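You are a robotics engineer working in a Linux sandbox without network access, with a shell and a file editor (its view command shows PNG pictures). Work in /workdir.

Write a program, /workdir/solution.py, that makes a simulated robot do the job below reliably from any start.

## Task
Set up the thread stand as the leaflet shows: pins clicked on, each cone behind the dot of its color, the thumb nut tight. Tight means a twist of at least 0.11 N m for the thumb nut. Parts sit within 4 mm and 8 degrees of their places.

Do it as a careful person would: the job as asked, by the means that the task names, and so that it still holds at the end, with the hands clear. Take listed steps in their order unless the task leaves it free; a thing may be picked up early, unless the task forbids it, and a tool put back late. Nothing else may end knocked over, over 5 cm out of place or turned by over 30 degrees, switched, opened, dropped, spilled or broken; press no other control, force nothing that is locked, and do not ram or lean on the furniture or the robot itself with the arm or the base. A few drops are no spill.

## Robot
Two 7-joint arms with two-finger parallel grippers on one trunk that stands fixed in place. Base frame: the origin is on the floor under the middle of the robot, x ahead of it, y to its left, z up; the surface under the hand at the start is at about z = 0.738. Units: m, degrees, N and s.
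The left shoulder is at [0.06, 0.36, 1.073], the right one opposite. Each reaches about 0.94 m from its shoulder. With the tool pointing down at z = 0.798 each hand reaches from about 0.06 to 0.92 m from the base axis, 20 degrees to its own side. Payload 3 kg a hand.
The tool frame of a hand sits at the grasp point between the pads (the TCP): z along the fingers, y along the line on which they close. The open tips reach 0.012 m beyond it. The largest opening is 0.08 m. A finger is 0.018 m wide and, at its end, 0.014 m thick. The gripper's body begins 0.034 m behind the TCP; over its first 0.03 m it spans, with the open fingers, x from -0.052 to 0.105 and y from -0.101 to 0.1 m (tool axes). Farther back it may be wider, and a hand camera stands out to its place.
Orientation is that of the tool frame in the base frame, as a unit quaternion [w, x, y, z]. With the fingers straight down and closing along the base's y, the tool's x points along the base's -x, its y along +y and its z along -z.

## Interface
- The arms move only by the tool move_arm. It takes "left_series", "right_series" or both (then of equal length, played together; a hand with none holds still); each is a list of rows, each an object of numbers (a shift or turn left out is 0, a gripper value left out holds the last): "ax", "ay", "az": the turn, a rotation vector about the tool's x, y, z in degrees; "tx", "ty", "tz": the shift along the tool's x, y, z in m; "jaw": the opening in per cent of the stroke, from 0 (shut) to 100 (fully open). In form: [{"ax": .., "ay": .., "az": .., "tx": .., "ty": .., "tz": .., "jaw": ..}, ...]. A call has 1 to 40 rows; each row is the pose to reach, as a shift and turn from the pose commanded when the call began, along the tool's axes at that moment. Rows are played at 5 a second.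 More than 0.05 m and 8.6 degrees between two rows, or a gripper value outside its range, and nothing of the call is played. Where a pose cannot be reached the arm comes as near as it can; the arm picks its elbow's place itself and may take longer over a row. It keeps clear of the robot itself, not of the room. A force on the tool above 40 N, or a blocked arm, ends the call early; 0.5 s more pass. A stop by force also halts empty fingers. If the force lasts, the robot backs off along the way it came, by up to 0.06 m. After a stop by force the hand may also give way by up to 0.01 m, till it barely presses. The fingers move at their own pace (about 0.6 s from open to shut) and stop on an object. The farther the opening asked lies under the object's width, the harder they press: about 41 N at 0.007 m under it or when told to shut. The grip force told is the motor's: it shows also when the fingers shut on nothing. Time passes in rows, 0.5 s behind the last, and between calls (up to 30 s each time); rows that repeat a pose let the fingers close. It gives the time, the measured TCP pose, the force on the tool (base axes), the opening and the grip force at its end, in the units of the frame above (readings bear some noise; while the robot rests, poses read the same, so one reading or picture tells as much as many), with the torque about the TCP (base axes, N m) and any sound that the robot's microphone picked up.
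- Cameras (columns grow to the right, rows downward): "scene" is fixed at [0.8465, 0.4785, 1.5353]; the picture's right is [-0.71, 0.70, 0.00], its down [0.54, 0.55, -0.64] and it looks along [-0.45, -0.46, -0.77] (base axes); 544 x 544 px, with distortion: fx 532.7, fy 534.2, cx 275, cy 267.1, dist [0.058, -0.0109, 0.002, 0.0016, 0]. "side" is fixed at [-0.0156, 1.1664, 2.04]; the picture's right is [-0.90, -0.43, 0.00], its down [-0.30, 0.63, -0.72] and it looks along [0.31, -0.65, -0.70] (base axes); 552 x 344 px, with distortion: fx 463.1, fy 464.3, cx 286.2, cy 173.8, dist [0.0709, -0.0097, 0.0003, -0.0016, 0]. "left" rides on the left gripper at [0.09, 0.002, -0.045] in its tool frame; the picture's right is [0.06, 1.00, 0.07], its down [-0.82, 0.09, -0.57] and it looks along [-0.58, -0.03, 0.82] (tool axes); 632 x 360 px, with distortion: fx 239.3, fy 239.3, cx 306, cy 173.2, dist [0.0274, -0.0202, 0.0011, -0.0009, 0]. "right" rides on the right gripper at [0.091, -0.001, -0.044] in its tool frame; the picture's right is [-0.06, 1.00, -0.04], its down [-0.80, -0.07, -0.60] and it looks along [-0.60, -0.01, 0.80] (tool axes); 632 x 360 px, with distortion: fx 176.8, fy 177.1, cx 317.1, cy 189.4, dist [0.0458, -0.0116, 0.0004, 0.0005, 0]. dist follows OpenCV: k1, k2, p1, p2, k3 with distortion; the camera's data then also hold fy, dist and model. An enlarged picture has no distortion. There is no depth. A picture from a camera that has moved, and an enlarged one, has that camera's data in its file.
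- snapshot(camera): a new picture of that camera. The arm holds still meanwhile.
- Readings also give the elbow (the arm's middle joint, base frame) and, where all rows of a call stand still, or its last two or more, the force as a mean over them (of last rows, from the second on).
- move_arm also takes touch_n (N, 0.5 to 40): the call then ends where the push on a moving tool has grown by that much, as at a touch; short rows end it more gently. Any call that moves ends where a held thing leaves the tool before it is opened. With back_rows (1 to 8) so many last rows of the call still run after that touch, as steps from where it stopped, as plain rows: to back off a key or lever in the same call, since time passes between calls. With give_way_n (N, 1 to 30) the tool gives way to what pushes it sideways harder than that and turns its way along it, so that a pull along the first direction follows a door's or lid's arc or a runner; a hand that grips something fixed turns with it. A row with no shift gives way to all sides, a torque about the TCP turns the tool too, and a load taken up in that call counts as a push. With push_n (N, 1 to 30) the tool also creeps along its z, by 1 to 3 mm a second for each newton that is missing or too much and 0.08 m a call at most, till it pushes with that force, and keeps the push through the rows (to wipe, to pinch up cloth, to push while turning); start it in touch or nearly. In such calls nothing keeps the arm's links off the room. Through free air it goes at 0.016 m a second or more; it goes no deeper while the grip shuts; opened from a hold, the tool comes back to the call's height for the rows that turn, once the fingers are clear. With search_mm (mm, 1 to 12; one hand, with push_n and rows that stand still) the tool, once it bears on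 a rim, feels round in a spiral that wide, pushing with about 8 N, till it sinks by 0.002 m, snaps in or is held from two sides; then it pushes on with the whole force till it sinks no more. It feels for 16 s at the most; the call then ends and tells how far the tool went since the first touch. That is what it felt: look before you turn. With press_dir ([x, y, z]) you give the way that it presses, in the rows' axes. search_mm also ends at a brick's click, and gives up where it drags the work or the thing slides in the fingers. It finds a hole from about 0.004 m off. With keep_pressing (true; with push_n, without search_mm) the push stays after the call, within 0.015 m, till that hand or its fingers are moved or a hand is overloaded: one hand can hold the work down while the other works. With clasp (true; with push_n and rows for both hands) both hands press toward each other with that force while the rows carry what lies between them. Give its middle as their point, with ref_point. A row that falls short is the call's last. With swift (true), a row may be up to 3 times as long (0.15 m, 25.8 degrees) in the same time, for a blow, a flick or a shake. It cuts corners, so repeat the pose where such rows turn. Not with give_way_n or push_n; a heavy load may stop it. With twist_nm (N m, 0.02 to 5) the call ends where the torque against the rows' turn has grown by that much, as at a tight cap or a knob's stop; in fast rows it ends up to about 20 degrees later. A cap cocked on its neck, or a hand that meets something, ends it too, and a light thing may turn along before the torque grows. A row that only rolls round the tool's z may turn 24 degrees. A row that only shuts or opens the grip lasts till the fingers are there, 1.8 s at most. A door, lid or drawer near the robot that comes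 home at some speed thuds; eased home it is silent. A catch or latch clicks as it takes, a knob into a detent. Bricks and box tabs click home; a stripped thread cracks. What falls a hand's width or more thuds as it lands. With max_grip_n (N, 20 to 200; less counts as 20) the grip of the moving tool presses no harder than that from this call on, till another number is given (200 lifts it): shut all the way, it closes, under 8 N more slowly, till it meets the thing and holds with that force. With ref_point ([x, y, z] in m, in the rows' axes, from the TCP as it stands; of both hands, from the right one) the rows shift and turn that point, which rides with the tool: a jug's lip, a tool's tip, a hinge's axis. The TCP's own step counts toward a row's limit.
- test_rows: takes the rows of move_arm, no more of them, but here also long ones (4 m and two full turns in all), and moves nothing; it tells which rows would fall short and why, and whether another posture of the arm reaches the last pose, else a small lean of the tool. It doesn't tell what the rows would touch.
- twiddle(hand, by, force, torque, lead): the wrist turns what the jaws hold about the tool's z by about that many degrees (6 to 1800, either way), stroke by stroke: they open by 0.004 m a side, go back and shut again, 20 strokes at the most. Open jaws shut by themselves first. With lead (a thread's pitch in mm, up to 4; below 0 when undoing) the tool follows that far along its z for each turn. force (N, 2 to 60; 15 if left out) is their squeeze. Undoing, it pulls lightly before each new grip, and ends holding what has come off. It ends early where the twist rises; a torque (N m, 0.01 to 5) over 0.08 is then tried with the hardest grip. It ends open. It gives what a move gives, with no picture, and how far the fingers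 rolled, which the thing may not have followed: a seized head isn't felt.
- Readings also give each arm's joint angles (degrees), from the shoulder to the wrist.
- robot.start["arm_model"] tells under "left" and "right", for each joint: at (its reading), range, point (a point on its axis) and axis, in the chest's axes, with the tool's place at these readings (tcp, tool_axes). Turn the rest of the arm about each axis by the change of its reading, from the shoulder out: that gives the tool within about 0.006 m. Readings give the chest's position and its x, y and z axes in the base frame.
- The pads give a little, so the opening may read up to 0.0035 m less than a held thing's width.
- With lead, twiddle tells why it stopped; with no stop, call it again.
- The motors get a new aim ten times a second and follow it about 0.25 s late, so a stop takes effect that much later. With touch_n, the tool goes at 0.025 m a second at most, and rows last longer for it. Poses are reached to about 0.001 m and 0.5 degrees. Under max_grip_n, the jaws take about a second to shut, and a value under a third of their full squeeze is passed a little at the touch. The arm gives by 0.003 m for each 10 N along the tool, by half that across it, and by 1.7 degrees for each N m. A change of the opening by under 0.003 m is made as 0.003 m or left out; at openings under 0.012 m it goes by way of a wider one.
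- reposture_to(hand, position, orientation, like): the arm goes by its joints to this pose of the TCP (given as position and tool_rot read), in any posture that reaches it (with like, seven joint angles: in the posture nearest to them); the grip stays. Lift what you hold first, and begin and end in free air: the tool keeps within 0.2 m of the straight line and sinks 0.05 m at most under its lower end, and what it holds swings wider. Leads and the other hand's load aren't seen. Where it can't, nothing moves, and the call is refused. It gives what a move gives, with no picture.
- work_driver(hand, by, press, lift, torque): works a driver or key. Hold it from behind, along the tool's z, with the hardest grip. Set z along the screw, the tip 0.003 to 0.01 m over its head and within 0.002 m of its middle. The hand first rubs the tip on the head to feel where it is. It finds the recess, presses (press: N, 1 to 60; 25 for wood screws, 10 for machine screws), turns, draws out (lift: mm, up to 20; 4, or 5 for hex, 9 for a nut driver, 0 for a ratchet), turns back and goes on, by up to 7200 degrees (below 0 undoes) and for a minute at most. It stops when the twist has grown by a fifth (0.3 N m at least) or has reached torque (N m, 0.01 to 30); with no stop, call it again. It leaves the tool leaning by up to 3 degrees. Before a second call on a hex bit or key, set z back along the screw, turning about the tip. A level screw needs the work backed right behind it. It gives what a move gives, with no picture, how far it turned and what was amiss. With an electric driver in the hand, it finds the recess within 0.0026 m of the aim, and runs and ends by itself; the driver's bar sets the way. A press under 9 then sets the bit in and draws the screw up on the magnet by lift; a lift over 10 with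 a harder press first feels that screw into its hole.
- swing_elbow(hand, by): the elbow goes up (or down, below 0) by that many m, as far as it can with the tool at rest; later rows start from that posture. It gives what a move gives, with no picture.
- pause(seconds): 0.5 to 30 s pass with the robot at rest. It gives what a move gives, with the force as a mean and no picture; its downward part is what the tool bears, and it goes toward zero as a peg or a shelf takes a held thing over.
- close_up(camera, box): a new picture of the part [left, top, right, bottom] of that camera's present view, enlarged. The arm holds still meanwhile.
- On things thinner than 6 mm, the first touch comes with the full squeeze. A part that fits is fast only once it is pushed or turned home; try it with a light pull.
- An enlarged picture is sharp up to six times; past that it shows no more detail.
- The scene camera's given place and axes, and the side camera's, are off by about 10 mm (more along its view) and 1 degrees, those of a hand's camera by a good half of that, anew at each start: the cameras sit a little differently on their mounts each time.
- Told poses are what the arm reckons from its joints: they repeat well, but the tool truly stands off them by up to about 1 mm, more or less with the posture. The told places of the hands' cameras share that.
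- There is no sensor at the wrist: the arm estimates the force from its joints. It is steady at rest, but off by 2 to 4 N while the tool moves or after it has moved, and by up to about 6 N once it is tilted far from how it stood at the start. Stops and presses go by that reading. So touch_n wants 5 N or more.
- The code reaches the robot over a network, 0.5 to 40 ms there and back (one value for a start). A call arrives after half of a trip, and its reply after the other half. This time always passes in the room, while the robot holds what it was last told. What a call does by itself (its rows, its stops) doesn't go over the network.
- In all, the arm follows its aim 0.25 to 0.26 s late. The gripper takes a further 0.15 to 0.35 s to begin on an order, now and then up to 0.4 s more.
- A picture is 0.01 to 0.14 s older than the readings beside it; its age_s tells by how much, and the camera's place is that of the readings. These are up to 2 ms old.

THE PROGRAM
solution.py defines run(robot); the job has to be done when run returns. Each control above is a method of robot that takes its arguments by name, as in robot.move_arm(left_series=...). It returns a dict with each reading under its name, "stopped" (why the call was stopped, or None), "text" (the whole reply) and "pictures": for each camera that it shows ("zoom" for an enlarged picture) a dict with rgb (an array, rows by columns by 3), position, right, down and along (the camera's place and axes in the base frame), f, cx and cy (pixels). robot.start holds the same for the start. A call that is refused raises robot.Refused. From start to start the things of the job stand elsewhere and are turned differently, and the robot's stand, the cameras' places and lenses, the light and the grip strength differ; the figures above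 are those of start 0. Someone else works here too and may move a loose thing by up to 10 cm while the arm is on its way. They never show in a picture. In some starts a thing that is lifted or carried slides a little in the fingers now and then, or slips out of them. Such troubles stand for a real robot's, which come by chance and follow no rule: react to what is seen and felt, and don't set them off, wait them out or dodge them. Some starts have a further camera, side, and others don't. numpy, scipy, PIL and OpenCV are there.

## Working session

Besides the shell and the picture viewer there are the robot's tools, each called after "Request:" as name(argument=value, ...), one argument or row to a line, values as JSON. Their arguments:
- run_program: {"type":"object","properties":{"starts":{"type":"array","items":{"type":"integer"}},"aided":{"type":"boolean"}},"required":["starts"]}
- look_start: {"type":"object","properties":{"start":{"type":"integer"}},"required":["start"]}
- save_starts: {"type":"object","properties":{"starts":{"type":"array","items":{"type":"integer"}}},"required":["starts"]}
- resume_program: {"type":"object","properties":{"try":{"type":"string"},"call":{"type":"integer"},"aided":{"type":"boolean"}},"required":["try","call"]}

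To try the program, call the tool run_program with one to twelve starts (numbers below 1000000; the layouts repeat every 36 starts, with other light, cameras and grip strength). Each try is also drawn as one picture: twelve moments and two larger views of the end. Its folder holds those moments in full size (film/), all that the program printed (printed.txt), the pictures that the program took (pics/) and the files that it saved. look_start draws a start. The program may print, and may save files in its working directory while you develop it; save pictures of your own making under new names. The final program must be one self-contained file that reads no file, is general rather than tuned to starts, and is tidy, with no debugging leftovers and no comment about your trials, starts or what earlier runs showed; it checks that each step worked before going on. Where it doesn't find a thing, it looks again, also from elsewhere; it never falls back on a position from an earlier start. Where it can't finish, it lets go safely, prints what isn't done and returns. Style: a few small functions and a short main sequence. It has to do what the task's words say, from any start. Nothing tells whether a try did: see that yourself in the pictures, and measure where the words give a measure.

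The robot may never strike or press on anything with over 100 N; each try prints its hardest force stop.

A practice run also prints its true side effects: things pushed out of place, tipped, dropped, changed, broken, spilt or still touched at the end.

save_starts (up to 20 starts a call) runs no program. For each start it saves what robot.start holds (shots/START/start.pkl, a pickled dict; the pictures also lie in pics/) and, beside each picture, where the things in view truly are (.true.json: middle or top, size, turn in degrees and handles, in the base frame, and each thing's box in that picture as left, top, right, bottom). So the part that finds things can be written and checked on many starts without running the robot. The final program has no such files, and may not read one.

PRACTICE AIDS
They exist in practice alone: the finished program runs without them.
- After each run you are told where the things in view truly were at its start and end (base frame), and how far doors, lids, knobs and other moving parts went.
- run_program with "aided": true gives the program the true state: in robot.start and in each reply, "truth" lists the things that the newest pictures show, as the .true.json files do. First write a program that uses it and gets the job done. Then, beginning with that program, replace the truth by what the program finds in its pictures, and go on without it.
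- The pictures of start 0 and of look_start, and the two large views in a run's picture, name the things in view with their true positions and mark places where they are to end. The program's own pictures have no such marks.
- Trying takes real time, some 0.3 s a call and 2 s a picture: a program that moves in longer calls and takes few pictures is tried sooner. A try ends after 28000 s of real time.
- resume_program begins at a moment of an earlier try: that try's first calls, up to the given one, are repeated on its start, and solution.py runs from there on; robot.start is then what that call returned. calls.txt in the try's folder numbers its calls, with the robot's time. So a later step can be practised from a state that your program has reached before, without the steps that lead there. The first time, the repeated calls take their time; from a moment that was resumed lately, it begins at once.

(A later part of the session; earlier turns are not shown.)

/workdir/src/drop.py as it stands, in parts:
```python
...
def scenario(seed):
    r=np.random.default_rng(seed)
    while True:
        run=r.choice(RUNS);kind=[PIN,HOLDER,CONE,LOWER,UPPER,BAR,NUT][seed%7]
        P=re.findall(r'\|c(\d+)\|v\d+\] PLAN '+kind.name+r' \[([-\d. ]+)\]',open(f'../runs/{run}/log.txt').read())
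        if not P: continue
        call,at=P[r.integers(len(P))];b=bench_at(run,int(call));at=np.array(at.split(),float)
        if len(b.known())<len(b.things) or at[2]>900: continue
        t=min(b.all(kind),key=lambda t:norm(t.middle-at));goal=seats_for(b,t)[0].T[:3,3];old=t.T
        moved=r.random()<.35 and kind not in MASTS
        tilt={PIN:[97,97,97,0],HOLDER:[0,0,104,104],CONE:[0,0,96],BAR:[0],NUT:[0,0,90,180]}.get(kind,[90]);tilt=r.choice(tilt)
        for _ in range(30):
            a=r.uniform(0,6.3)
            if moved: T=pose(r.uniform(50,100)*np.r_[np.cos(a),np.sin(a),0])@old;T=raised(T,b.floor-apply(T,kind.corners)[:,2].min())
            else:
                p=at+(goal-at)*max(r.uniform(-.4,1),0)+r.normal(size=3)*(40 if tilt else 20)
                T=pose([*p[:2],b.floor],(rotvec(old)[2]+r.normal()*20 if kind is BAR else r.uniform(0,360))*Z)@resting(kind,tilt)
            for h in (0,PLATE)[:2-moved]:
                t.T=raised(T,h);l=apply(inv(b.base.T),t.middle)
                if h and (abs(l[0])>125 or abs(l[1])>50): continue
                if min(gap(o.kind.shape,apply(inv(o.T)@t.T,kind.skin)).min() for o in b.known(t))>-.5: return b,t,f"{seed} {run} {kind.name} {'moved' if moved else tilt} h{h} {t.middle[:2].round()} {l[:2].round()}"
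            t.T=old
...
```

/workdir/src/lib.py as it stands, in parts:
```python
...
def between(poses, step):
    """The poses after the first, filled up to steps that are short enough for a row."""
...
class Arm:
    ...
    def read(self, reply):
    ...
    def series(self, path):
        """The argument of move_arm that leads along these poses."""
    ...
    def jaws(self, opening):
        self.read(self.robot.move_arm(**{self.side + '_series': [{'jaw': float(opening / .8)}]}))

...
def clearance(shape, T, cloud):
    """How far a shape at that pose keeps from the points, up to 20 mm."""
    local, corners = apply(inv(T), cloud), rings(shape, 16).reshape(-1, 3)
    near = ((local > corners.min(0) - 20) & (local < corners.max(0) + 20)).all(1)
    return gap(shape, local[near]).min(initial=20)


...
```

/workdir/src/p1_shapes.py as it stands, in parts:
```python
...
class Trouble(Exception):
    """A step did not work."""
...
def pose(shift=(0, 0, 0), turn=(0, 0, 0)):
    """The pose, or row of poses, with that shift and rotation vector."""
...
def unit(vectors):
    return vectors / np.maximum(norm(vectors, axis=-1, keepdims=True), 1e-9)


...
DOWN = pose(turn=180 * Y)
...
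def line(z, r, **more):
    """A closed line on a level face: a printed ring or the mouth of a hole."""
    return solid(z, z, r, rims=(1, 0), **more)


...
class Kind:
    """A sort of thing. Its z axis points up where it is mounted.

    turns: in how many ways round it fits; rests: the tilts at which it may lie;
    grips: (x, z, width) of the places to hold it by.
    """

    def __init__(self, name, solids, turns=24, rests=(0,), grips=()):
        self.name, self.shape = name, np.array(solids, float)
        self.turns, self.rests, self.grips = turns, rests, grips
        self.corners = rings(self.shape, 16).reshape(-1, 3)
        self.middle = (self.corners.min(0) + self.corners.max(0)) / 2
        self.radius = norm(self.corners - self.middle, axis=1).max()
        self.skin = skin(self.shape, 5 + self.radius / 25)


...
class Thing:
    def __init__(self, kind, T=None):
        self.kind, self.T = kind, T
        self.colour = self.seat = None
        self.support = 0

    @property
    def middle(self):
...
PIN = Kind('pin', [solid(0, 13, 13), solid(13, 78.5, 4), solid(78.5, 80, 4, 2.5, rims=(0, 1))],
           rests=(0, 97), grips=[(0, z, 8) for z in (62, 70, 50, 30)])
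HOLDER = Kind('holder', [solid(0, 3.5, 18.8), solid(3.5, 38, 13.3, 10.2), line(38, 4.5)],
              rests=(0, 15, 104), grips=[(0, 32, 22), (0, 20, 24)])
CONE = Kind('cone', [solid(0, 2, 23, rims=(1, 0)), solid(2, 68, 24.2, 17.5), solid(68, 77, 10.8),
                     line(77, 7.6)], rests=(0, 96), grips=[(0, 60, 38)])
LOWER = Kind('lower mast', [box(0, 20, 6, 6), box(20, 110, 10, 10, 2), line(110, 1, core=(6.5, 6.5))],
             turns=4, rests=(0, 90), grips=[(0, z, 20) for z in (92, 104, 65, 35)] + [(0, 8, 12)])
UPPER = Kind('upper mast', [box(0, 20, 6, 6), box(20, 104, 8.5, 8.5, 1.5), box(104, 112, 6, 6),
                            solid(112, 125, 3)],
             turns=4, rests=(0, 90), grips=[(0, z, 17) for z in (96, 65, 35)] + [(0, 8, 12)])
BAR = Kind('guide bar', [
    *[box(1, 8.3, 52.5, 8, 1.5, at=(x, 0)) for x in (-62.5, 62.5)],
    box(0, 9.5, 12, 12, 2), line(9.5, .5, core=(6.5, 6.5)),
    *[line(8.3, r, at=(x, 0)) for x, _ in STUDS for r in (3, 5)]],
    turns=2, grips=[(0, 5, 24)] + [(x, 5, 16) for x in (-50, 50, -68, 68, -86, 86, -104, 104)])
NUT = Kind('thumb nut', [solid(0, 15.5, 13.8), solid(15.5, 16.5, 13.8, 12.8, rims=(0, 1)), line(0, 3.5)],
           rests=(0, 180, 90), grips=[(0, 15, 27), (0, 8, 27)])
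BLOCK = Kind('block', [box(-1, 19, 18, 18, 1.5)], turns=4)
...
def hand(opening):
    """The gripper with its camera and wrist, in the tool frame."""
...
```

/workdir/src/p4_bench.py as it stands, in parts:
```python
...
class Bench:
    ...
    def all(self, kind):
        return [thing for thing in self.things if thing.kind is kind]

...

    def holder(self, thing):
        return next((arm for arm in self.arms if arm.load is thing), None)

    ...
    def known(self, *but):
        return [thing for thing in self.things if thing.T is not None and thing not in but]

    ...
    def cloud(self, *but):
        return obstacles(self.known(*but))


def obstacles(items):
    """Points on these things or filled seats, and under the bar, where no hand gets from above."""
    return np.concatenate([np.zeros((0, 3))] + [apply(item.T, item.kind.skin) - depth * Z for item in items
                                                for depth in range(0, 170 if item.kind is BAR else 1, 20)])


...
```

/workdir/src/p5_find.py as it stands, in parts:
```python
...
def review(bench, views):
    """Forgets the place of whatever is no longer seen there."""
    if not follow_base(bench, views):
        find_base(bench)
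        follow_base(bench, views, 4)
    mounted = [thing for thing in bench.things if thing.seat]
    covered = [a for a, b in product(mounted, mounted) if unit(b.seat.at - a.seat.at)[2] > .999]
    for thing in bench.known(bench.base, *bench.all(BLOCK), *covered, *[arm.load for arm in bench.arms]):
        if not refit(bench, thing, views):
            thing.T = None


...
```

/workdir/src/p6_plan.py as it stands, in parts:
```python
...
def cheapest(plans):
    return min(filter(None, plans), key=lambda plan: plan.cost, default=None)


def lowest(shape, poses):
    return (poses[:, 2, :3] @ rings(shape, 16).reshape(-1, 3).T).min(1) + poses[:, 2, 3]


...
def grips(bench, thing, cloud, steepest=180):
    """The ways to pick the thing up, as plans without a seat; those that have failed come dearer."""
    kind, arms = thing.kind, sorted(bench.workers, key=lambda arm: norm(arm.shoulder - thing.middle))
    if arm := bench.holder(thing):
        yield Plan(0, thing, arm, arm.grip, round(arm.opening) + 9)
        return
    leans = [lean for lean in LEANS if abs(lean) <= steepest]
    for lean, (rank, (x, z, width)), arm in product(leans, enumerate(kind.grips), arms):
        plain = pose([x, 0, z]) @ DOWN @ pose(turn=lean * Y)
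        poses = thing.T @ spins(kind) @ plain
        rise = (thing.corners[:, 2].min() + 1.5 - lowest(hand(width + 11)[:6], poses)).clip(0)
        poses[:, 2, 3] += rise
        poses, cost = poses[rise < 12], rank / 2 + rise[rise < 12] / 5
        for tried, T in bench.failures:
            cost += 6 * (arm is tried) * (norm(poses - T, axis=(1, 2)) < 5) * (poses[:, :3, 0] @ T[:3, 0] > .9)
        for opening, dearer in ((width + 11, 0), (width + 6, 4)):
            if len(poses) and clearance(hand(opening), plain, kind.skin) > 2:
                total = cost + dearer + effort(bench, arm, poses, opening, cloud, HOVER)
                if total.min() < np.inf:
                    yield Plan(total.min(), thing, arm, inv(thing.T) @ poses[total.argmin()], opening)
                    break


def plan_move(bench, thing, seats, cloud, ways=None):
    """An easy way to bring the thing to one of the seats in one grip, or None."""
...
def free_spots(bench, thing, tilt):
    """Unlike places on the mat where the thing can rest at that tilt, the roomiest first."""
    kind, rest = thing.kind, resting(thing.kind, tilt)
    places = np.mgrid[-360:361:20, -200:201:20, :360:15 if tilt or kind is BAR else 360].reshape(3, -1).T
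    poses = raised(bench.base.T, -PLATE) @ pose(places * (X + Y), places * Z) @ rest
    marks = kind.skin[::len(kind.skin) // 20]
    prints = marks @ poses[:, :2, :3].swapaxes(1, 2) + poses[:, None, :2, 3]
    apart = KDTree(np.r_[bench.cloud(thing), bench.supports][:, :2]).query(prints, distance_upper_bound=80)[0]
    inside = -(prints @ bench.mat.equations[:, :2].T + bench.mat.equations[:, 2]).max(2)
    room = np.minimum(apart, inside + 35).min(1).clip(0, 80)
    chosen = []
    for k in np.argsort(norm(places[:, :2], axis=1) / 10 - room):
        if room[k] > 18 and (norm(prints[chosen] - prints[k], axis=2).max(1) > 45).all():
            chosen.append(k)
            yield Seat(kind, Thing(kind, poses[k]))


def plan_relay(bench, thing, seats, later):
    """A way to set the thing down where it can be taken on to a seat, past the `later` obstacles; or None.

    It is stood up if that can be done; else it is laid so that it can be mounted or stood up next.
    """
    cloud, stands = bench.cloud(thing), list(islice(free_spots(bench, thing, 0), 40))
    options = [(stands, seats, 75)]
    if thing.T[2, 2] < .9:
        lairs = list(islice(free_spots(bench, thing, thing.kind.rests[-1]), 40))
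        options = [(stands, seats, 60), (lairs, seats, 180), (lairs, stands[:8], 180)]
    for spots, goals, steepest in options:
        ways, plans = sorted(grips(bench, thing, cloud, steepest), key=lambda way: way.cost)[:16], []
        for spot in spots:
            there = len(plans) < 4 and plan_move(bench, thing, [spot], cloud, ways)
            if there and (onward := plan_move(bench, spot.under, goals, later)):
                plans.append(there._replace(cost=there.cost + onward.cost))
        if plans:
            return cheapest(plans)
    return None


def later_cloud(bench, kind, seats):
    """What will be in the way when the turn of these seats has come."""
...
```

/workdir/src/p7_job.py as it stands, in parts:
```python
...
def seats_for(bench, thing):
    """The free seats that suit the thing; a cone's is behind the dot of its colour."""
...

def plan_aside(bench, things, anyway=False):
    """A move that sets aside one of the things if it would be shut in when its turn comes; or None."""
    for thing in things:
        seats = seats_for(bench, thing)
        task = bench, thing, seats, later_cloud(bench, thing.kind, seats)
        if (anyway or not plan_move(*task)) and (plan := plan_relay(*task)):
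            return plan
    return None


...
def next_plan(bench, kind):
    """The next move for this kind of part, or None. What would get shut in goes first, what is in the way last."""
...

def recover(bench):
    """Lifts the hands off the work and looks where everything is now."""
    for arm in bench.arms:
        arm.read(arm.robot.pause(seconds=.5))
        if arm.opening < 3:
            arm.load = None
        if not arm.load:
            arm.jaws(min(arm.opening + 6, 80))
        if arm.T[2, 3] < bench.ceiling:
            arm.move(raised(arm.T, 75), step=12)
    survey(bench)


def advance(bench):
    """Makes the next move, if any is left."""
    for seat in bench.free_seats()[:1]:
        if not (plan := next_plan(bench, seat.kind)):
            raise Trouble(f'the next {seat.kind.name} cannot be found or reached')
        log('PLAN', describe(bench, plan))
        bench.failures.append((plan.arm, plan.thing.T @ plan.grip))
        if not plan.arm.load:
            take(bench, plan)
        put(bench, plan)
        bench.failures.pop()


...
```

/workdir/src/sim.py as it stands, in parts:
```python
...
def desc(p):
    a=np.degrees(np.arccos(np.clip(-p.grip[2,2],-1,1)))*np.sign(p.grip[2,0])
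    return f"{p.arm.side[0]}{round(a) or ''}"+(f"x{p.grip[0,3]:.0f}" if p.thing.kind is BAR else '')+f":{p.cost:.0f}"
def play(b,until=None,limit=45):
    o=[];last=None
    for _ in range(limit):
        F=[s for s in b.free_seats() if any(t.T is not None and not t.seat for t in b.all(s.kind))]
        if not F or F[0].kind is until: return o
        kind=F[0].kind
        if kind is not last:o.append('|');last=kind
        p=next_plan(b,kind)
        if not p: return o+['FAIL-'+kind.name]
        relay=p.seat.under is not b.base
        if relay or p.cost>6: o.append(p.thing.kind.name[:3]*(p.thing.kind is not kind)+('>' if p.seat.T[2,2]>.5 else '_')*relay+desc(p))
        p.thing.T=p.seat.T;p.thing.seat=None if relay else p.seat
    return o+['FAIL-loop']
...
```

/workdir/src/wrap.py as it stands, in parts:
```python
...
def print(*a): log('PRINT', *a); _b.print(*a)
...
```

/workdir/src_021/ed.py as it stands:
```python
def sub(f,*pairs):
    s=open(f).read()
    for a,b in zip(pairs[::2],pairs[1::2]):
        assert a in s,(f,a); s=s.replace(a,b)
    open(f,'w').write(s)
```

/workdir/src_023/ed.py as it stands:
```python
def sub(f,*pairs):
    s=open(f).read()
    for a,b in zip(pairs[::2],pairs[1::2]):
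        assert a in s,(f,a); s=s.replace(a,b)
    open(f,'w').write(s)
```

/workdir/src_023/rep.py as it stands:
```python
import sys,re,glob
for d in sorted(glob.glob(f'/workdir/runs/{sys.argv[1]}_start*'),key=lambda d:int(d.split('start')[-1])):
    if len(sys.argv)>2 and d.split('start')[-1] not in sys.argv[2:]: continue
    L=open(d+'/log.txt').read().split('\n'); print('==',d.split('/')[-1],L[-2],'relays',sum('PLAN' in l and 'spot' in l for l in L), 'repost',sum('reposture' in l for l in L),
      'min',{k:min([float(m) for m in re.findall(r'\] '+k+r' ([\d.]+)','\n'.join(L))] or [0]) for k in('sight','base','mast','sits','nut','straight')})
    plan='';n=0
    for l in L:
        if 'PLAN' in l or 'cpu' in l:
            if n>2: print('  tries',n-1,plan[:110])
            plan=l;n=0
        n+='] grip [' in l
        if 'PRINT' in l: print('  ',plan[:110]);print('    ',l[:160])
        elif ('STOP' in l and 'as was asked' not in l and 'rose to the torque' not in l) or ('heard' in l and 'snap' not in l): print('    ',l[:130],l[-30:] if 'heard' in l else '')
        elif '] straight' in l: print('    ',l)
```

View /workdir/pics/m1.png

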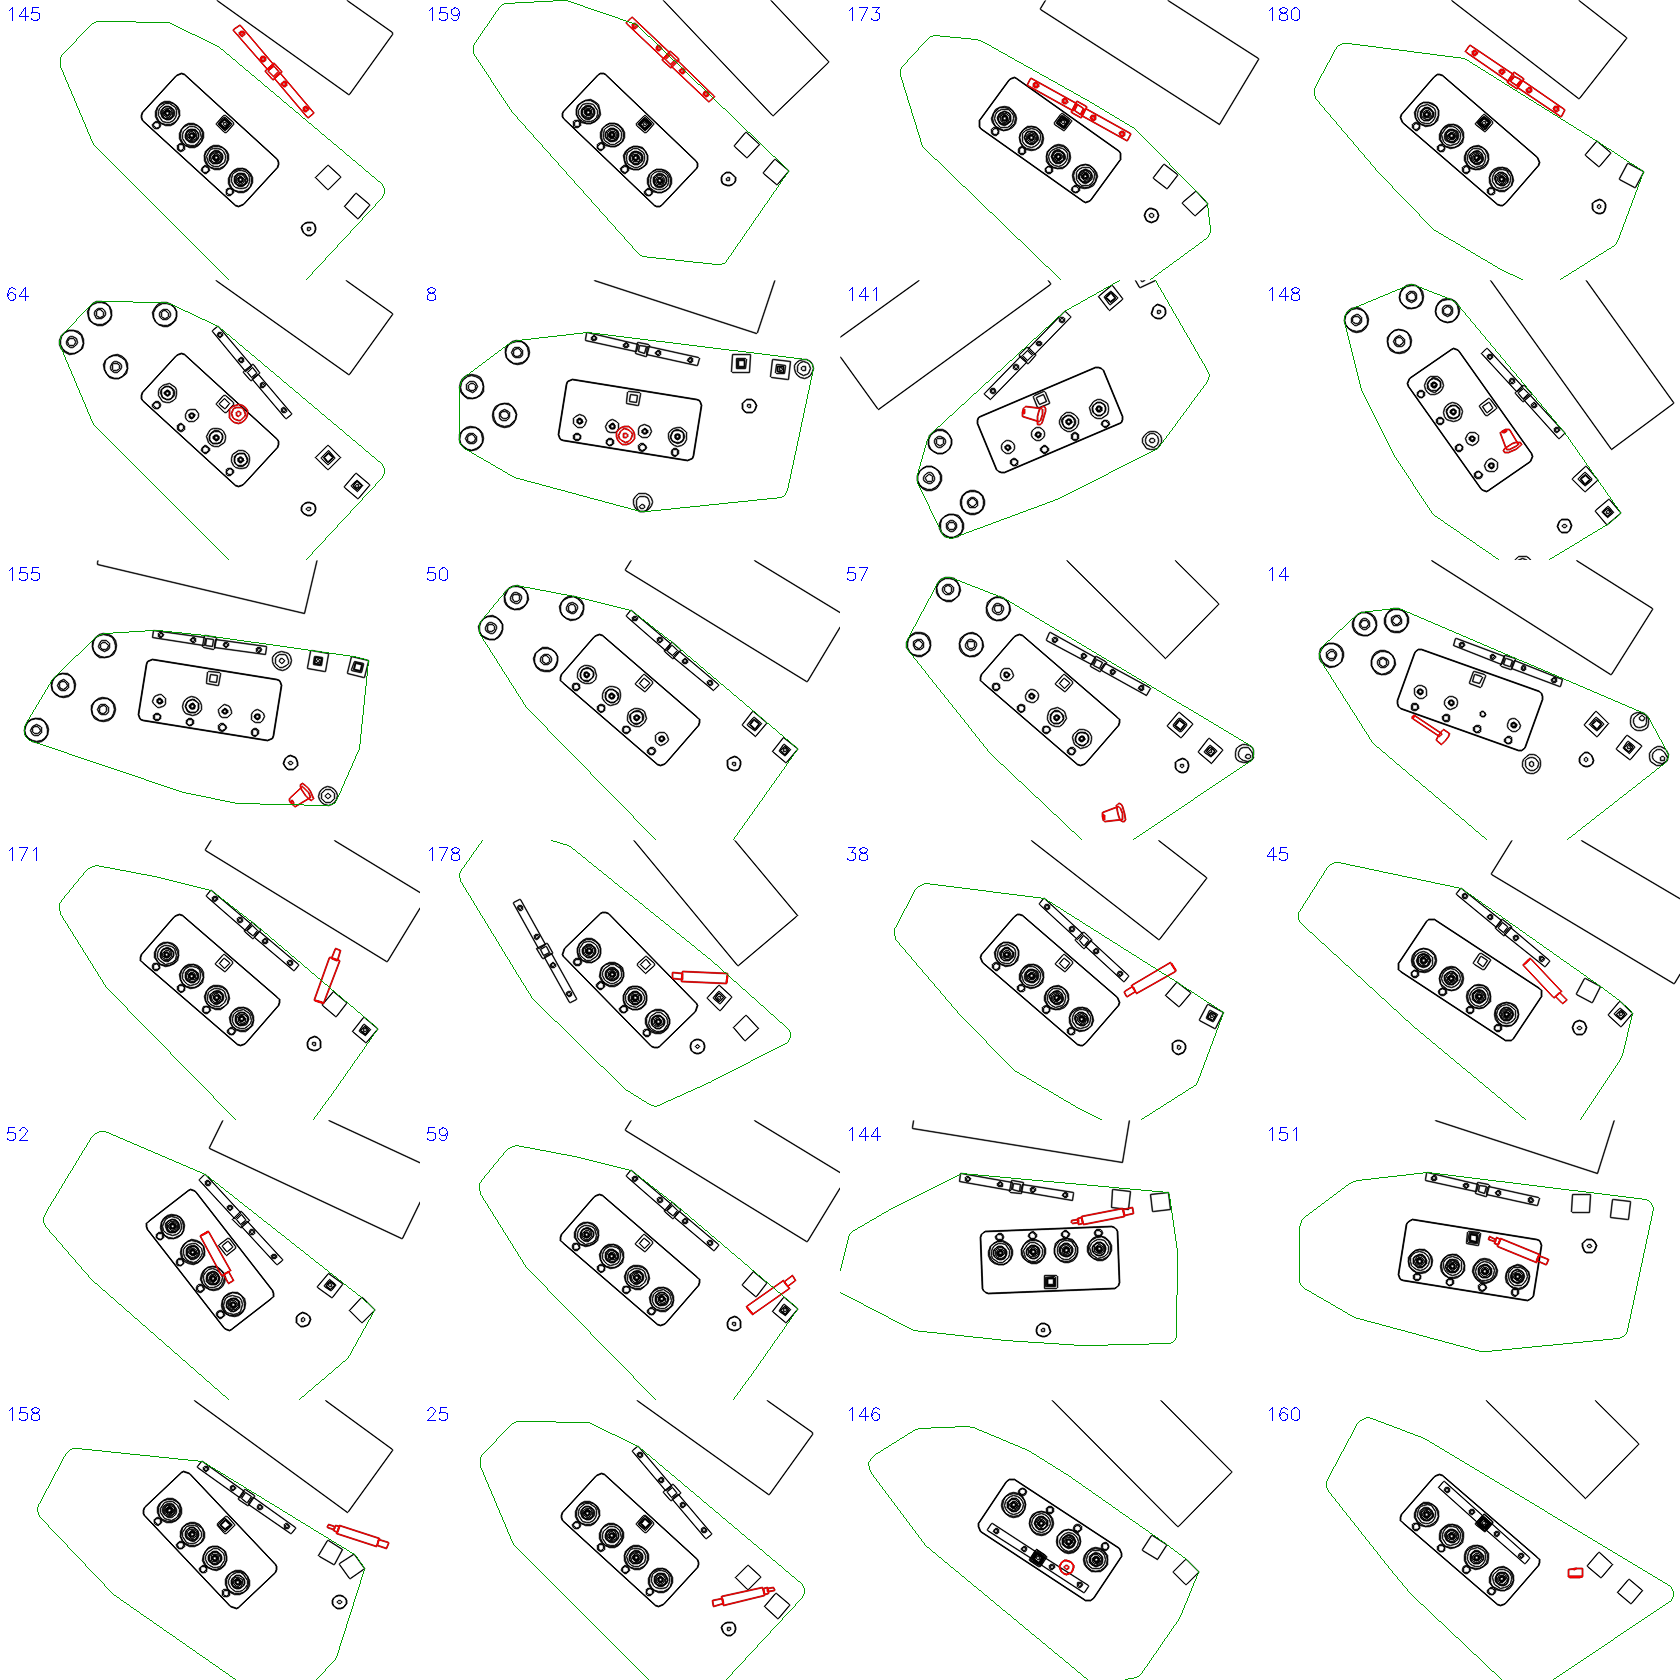

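```bash
cd /workdir/src && python - <<'E'
from ed import sub
sub('p1_shapes.py',"grips: (x, z, width) of the places to hold it by.","grips: (x, z, width, cost) of the places to hold it by.",
"grips=[(0, z, 8) for z in (62, 70, 50, 30)])","grips=[(0, 62, 8, 0), (0, 70, 8, .5), (0, 50, 8, 1), (0, 30, 8, 1.5), (0, 6, 26, 9)])",
"grips=[(0, 32, 22), (0, 20, 24)])","grips=[(0, 32, 22, 0), (0, 40, 21, 9), (0, 18, 24, 9)])",
"line(77, 7.6)], rests=(0, 96), grips=[(0, 60, 38)])","line(77, 7.6)], rests=(0, 96), grips=[(0, 60, 38, 0), (0, 35, 43, 9)])",
"grips=[(0, z, 20) for z in (92, 104, 65, 35)] + [(0, 8, 12)])","grips=[(0, 92, 20, 0), (0, 104, 20, 6), (0, 65, 20, 3), (0, 35, 20, 6), (0, 8, 12, 9)])",
"grips=[(0, z, 17) for z in (96, 65, 35)] + [(0, 8, 12)])","grips=[(0, 96, 17, 0), (0, 65, 17, 3), (0, 35, 17, 6), (0, 8, 12, 9)])",
"grips=[(0, 5, 24)] + [(x, 5, 16) for x in (-50, 50, -68, 68, -86, 86, -104, 104)])","grips=[(0, 5, 24, 0)] + [(side * x, 5, 16, cost) for x, cost in ((50, .7), (68, 1.7), (86, 2.7), (104, 9))\n                                      for side in (-1, 1)])",
"grips=[(0, 15, 27), (0, 8, 27)])","grips=[(0, 15, 27, 0), (0, 8, 27, 3), (0, 21, 27, 9)])",
"        self.support = 0\n\n    @property","        self.support, self.cleared = 0, False\n\n    @property")
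sub('p6_plan.py',"for lean, (rank, (x, z, width)), arm in product(leans, enumerate(kind.grips), arms):","for lean, (x, z, width, cost), arm in product(leans, kind.grips, arms):",
"rank / 2 + rise[rise < 12] / 5","cost + rise[rise < 12] / 5",
"""    chosen = []
    for k in np.argsort(norm(places[:, :2], axis=1) / 10 - room):
        if room[k] > 18 and (norm(prints[chosen] - prints[k], axis=2).max(1) > 45).all():""",
"""    traits, chosen = np.c_[places[:, :2] * (.6 if tilt else 1), 70 * poses[:, :2, 1]], []
    for k in np.argsort(norm(places[:, :2], axis=1) / 10 - room):
        if room[k] > 18 and (norm(traits[chosen] - traits[k], axis=1) > 45).all():""",
"thing.kind.rests[-1]), 40))","thing.kind.rests[-1]), 150))","stands[:8]","stands[::5]",
"list(islice(free_spots(bench, thing, 0), 40))","list(islice(free_spots(bench, thing, 0), 60))")
s=open('p7_job.py').read()
a=s[s.index('def plan_aside'):s.index('def recover')]
sub('p7_job.py',a,'''def future(bench, thing):
    """The task of mounting the thing, as it will be when its turn comes."""
    seats = seats_for(bench, thing)
    return bench, thing, seats, later_cloud(bench, thing.kind, seats)


def plan_easiest(bench, things):
    """A move that mounts one of the things, or brings it to where it can be mounted from; or None."""
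    tasks = [(bench, thing, seats_for(bench, thing), bench.cloud(thing)) for thing in things]
    plan = cheapest(plan_move(*task) for task in tasks)
    if plan and plan.cost < 14:
        return plan
    return cheapest([plan, first(plan_relay(*task) for task in tasks)])


def plan_room(bench, thing, parts):
    """A move that clears one of these parts away from beside the thing; or None."""
    for part in parts:
        near = cdist(obstacles([part])[:, :2], obstacles([thing])[:, :2]).min() < 100
        if near and not part.cleared and (plan := plan_relay(*future(bench, part))):
            part.cleared = True
            return plan
    return None


def plans(bench, kind):
    """Moves toward mounting this kind of part, the most pressing first; None for those that cannot be made."""
    held = [arm.load for arm in bench.arms if arm.load]
    loose = held or [thing for thing in bench.known() if thing.kind.grips and not thing.seat]
    due, others = [thing for thing in loose if thing.kind is kind], [thing for thing in loose if thing.kind is not kind]
    topmost = [thing for thing in bench.topmost() if thing.kind not in (PIN, NUT) and not held]
    for thing in others:
        if held or not plan_move(*future(bench, thing)):
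            yield plan_relay(*future(bench, thing)) or plan_room(bench, thing, topmost)
    full = later_cloud(bench, kind, [])
    yield plan_easiest(bench, [thing for thing in due if all(way.cost > 12 for way in grips(bench, thing, full))])
    yield plan_easiest(bench, due)
    for thing in due:
        yield plan_room(bench, thing, others) or plan_room(bench, thing, topmost)


'''.replace("    for part in parts:\n        near = cdist(obstacles([part])[:, :2], obstacles([thing])[:, :2]).min() < 100\n        if near and","""    def distance(part):
        return cdist(obstacles([part])[:, :2], obstacles([thing])[:, :2]).min()

    for part in sorted(parts, key=distance):
        if distance(part) < 100 and"""),"next_plan(bench, seat.kind)","first(plans(bench, seat.kind))")
sub('p6_plan.py','''def lowest(''','''def first(plans):
    return next(filter(None, plans), None)


def lowest(''')
sub('p4_bench.py','''    def holder(self''','''    def covered(self):
        mounted = [thing for thing in self.things if thing.seat]
        return [a for a, b in product(mounted, mounted) if unit(b.seat.at - a.seat.at)[2] > .999]

    def holder(self''')
sub('p5_find.py','''    mounted = [thing for thing in bench.things if thing.seat]
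    covered = [a for a, b in product(mounted, mounted) if unit(b.seat.at - a.seat.at)[2] > .999]
''','',"*covered,","*bench.covered(),")
sub('p7_job.py',"[thing for thing in bench.topmost() if thing.kind not in (PIN, NUT) and not held]","[part for part in bench.known(*bench.covered()) if part.seat and part.kind not in (PIN, HOLDER) and not held]",
"def plans(bench","def next_moves(bench","first(plans(bench","first(next_moves(bench")
sub('sim.py',"p=next_plan(b,kind)","p=first(next_moves(b,kind))")
E
grep -n "first\b" p*.py | cut -c1-110; ../build.sh wrap.py
cat > drops.sh <<'E'
export OMP_NUM_THREADS=1 OPENBLAS_NUM_THREADS=1; out=$1; shift
echo "$@" | tr ' ' '\n' | xargs -P 2 -n 4 python drop.py > $out 2>&1
E
bash drops.sh /tmp/d3.txt $(grep -h FAIL /tmp/d[12].txt | cut -d' ' -f1); sort -k3,4 /tmp/d3.txt | sed 's/\[.*\]//; s/ 02._start/ s/' | cut -c1-150
```

```text
p3_arm.py:12:    """The poses after the first, filled up to steps that are short enough for a row."""
p3_arm.py:97:        for first in range(0, len(path), 23):
p3_arm.py:98:            if self.read(self.robot.move_arm(**self.series(path[first:first + 23]), **options))['
p5_find.py:34:    first, marks = bench.base.T, BASE.skin[::40]
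p5_find.py:35:    stations = [T for aside in (-.6, .6) for T in viewpoints(bench, arm, first[:3, 3], 4, 38, as
p5_find.py:36:    sightings = [s for _ in tour(bench, arm, stations) if (s := spot_base(arm, first[:3, 3] - PL
p5_find.py:41:        return inv(view.camera @ pose(x[:3], x[3:6])) @ first @ pose(x[6:9], x[9:])
p5_find.py:55:    bench.base.T = upright(first @ pose(best.x[6:9], best.x[9:]))
p6_plan.py:12:def first(plans):
p6_plan.py:83:    """Unlike places on the mat where the thing can rest at that tilt, the roomiest first."""
p7_job.py:20:    first = arm.look(thing.corners)
p7_job.py:23:    return [first, arm.look(thing.corners)]
p7_job.py:209:    return cheapest([plan, first(plan_relay(*task) for task in tasks)])
p7_job.py:225:    """Moves toward mounting this kind of part, the most pressing first; None for those that can
p7_job.py:256:        if not (plan := first(next_moves(bench, seat.kind))):
Still running in the background as job /tmp/bash_jobs.1000/be300a58b4c3 (pid 26870).
```

```bash
sort -k3,4 /tmp/d3.txt | sed 's/\[.*\]//; s/ 02._start/ s/' | cut -c1-150
```

```text
145 s22 guide bar moved h0  | rx-104:17 3s
152 s26 guide bar moved h0  | l45x-104:25 3s
159 s32 guide bar 0 h0  | FAIL-guide bar 10s
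180 s8 guide bar 0 h0  | upp>l:5 | low>l:6 | | | FAIL-guide bar 8s
64 s22 holder 0 h18  | l:14 4s
8 s27 holder 0 h18  | l:17 r-30:7 14s
141 s15 holder 104 h18  | gui>rx50:13 FAIL-holder 12s
148 s16 holder 104 h18  | _r-110:32 l:7 r-60:18 20s
155 s19 holder 104 h0  | _l110:27 l-60:22 7s
50 s29 holder 104 h0  | _l110:24 r-60:18 6s
57 s13 holder 104 h0  | r15:7 l-60:18 11s
178 s3 lower mast 90 h0  | _r110:24 r-45:8 6s
3 s30 lower mast 90 h0  | _r-97:17 r-45:9 11s
38 s8 lower mast 90 h0  | _r97:19 r-45:8 5s
45 s33 lower mast 90 h0  | _r-85:30 r-45:10 6s
52 s34 lower mast 90 h18  | gui>rx86:23 con>l:5 | >l:6 >r:6 >l:7 | FAIL-lower mast 32s
59 s29 lower mast 90 h0  | r-60:17 2s
66 s34 lower mast 90 h0  | r-45:24 2s
14 s20 pin 97 h0  | con>l:5 FAIL-pin 14s
13 s30 thumb nut 180 h0  | con>l-15:9 | gui>lx50:11 | | FAIL-thumb nut 13s
146 s21 thumb nut 0 h18  | gui>rx-50:10 | con>r-15:8 | >l15:10 thu>l30:14 | | 50s
153 s34 thumb nut 180 h0  | gui>lx50:11 | con>r:6 | | | FAIL-thumb nut 10s
174 s14 thumb nut 180 h0  | FAIL-thumb nut 1s
181 s29 thumb nut 180 h0  | con>r-15:11 | gui>rx50:11 >l15:8 | | FAIL-thumb nut 17s
20 s32 thumb nut 180 h0  | gui>lx-50:11 | | FAIL-thumb nut 8s
41 s25 thumb nut 180 h0  | gui>lx50:10 | upp>l:5 | low>l:5 | con>l:6 | >l:5 | | | | FAIL-thumb nut 25s
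48 s19 thumb nut 90 h18  | l-60:15 l-60:17 _l110:18 l-52:10 _l-97:17 l-52:11 | | >l:6 >l:7 >l:6 | | low>l:5 | | | upp>l:5 FAIL-loop 154s
55 s34 thumb nut 180 h0  | FAIL-thumb nut 1s
62 s18 thumb nut 90 h0  | FAIL-thumb nut 124s
144 s11 upper mast 90 h0  | gui>lx-0:11 con>r:6 | >l:6 >r:6 | FAIL-upper mast 18s
151 s27 upper mast 90 h18  | _r-110:26 l-60:8 8s
158 s17 upper mast 90 h0  | _r-85:19 l-52:8 9s
179 s35 upper mast 90 h0  | _r85:17 l-60:9 7s
18 s32 upper mast 90 h0  | gui>rx-0:13 thu>r:6 FAIL-upper mast 24s
25 s22 upper mast 90 h0  | _r85:19 l-60:8 6s
46 s22 upper mast 90 h0  | _r97:18 l-60:8 6s
60 s23 upper mast 90 h0  | _r97:23 r-60:8 5s
```

```bash
cd /workdir/src && grep -h "^17[123] \|^160 " /tmp/d3.txt | sed 's/\[.*\]//' | cut -c1-150; cat > t9.py <<'E'
from drop import *
for lean in (-60,-45,-30,30,45,55):
    T=pose([0,0,15])@DOWN@pose(turn=lean*Y); print(lean,T[2,0].round(2),lowest(hand(38)[:6],T[None]),lowest(hand(38)[6:],T[None]),clearance(hand(38),T,NUT.skin))
for seed in (62,55):
    b,t,name=scenario(seed);W=list(grips(b,t,b.cloud(t)))
    print(name,[desc(w)+f'z{w.grip[2,3]:.0f}' for w in sorted(W,key=lambda w:w.cost)][:60:2])
E
python t9.py
```

```text
160 021_start13 thumb nut 90 h0  | gui>lx50:11 | | FAIL-thumb nut 670s
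171 023_start29 lower mast 90 h0  | _r-85:18 r-52:8 5s
172 022_start14 upper mast 90 h0  | _r85:16 r-60:8 6s
173 023_start30 guide bar 0 h0  | r45x104:32 4s
-60 -0.87 [1.22] [-57.61] 5.285309800719617
-45 -0.71 [0.16] [-30.24] 5.285309800719617
-30 -0.5 [0.12] [0.21] 5.285309800719617
30 0.5 [0.12] [23.88] 5.285309800719617
45 0.71 [0.16] [5.82] 5.285309800719617
55 0.82 [0.76] [-5.95] 5.285309800719617
62 022_start18 thumb nut 90 h0 [ 611. -196.] [293.   6.] ['r85:2z15', 'r97:2z15', 'r-72:2z15', 'r110:3z15', 'r125:3z15', 'r135:4z15', 'l97:4z15', 'r-45:4z15', 'l110:5z15', 'r-85:5z8', 'r-97:5z8', 'l125:6z15', 'r110:6z8', 'r125:6z8', 'r135:7z8', 'l97:7z8', 'r-110:7z8', 'l110:7z8', 'r85:11z21', 'r97:11z21', 'r-72:11z21', 'r110:12z21', 'r125:12z21', 'r-52:13z21', 'l135:13z15', 'l97:13z21', 'l-110:14z21', 'l125:15z21', 'l135:19z21']
55 023_start34 thumb nut 180 h0 [ 511. -187.] [247.  43.] ['r-150:7z0', 'l-150:9z0']
```

```bash
cd /workdir/src && python - <<'E'
from ed import sub
sub('p1_shapes.py',""", line(0, 3.5)],
           rests=(0, 180, 90), grips=[(0, 15, 27, 0), (0, 8, 27, 3), (0, 21, 27, 9)])""","""],
           grips=[(0, 15, 27, 0), (0, 21, 27, 9)])""")
sub('drop.py',"NUT:[0,0,90,180]","NUT:[0]","r.uniform(-.4,1)","r.uniform(-.3,.7)")
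sub('p3_arm.py',"for first in range(0, len(path), 23)","for k in range(0, len(path), 23)","path[first:first + 23]","path[k:k + 23]")
sub('p5_find.py',"first","rough")
sub('p7_job.py',"    first = arm.look","    far = arm.look","[first, arm","[far, arm")
E
../build.sh wrap.py; export OMP_NUM_THREADS=1 OPENBLAS_NUM_THREADS=1; seq 0 35 | timeout 575 xargs -P 2 -n 3 python sim.py > /tmp/s1.txt 2>&1; sort -n /tmp/s1.txt | cut -c1-150
```

```text
0 | _r-97:19 l-60:11 | l:7 r-30:8 | l15:6 | | | r-15x-50:8 | 47s
1 | gui>lx-0:14 _r-110:24 l-60:9 | r15:6 r15:7 l:7 | r:7 | | | | 46s
2 | gui>rx-50:15 r-52:9 r-52:13 | r-30:8 | | | | | 40s
3 | gui>rx0:14 l-60:12 | r:6 | l-30:6 l45:7 | | | lx-50:6 | 66s
4 | r-52:8 _l-97:14 l-52:9 _l-97:14 l-52:10 _l110:16 l-60:9 | r-15:8 | l-30:6 l45:7 | | | r-15x-86:12 | 87s
5 | _l-110:18 l-60:10 _l-97:14 l-60:9 _l-97:14 l-60:9 | l:8 | | | | rx50:7 | 61s
6 | l-60:9 | r15:6 | l-30:7 | | | r-15x-86:13 | 78s
7 | l-60:10 _l97:13 r-60:8 _l-97:15 l-60:9 _r-97:15 r-52:10 | | | | | rx-68:10 | 48s
8 | r-52:9 _l-97:14 l-60:10 | | | | | rx-68:11 | 29s
9 | l-60:11 _l-97:16 l-52:9 _l110:18 l-52:10 | l15:6 l-15:6 l15:7 | | | | l30x50:8 | l:12 45s
10 | thu>r:7 r-52:12 r-52:16 r-52:18 | l15:6 | | | | l30x0:11 | 56s
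11 | thu>r:7 l-60:9 _l-97:15 l-52:10 _l-97:15 r-60:10 _l97:16 l-52:10 | | | | | lx50:6 | 44s
12 | gui>rx-68:23 r-52:9 l-60:10 _r-97:16 r-52:10 _l-97:16 l-52:11 | r-30:7 | | | | rx-50:6 | 63s
13 | >r-52:14 | l-15:13 | | | | | 60s
14 | l-52:15 l-60:10 _r-97:17 r-60:11 _r-97:17 l-52:9 | l:6 | | | | l15x50:7 | 50s
15 | | | | | | lx-86:12 | 25s
16 | r-52:9 r-52:9 _l97:15 l-60:10 | l:7 | >l-45:11 | | | rx50:8 | 98s
17 | l-60:9 l-60:9 _l97:13 l-52:8 | | | | | rx50:6 | 45s
18 | gui>lx-50:12 _l-97:16 l-52:11 _l97:17 l-60:12 | r:6 r15:8 | | | | | 62s
19 | thu>l:8 l-60:15 l-60:17 _l85:19 l-52:10 _l-97:17 l-52:11 | | | | | l-30x-50:10 | 42s
21 | gui>rx0:12 l-60:9 _l-97:17 r-60:11 | | | | | | 43s
```

```bash
cd /workdir/src && cat > fumble.py <<'E'


# ---- development only: lets things fall on the way, to exercise the recovery
import os as _os
_S = int(_os.getcwd().split('start')[-1]); _rng = np.random.default_rng(_S)
_todo = [LOWER if _S % 2 else UPPER, BAR if _S % 4 < 2 else NUT, [PIN, HOLDER, CONE][_S % 3]]
_go = go
def go(arm, *poses):
    if arm.load and arm.load.kind in _todo:
        _todo.remove(arm.load.kind)
        path = between([arm.T, *poses], 35); k = min(int(_rng.uniform(0, .5) * len(path)), 19)
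        rows = arm.series(path[:k + 4])
        for row in rows[arm.side + '_series'][k:]: row['jaw'] = min(100, (arm.opening + 8) / .8)
        arm.read(arm.robot.move_arm(**rows)); arm.read(arm.robot.pause(seconds=1)); arm.jaws(0)
        raise Trouble('FUMBLE')
    _go(arm, *poses)
E
python - <<'E'
from ed import sub
sub('rep.py',"if 'PRINT' in l: print('  ',plan[:110]);print('    ',l[:160])","if 'Not done' in l: pass\n        elif 'PRINT' in l: print('  ',re.sub(r'grip.*cost','',plan)[:75],'=>',l.split('PRINT')[1][-90:].replace('; looking again',''))",
"print('    ',l[:130],l[-30:] if 'heard' in l else '')","'left the tool' in l or 'STOP' not in l or print('    ',l[:130])",
"elif '] straight' in l: print('    ',l)","elif '] straight' in l: print('    ',l.split(']',1)[1])",
"print('  tries',n-1,plan[:110])","n>3 and print('  tries',n-1,plan[:70])")
E
../build.sh wrap.py fumble.py
```

```text
(no output)
```

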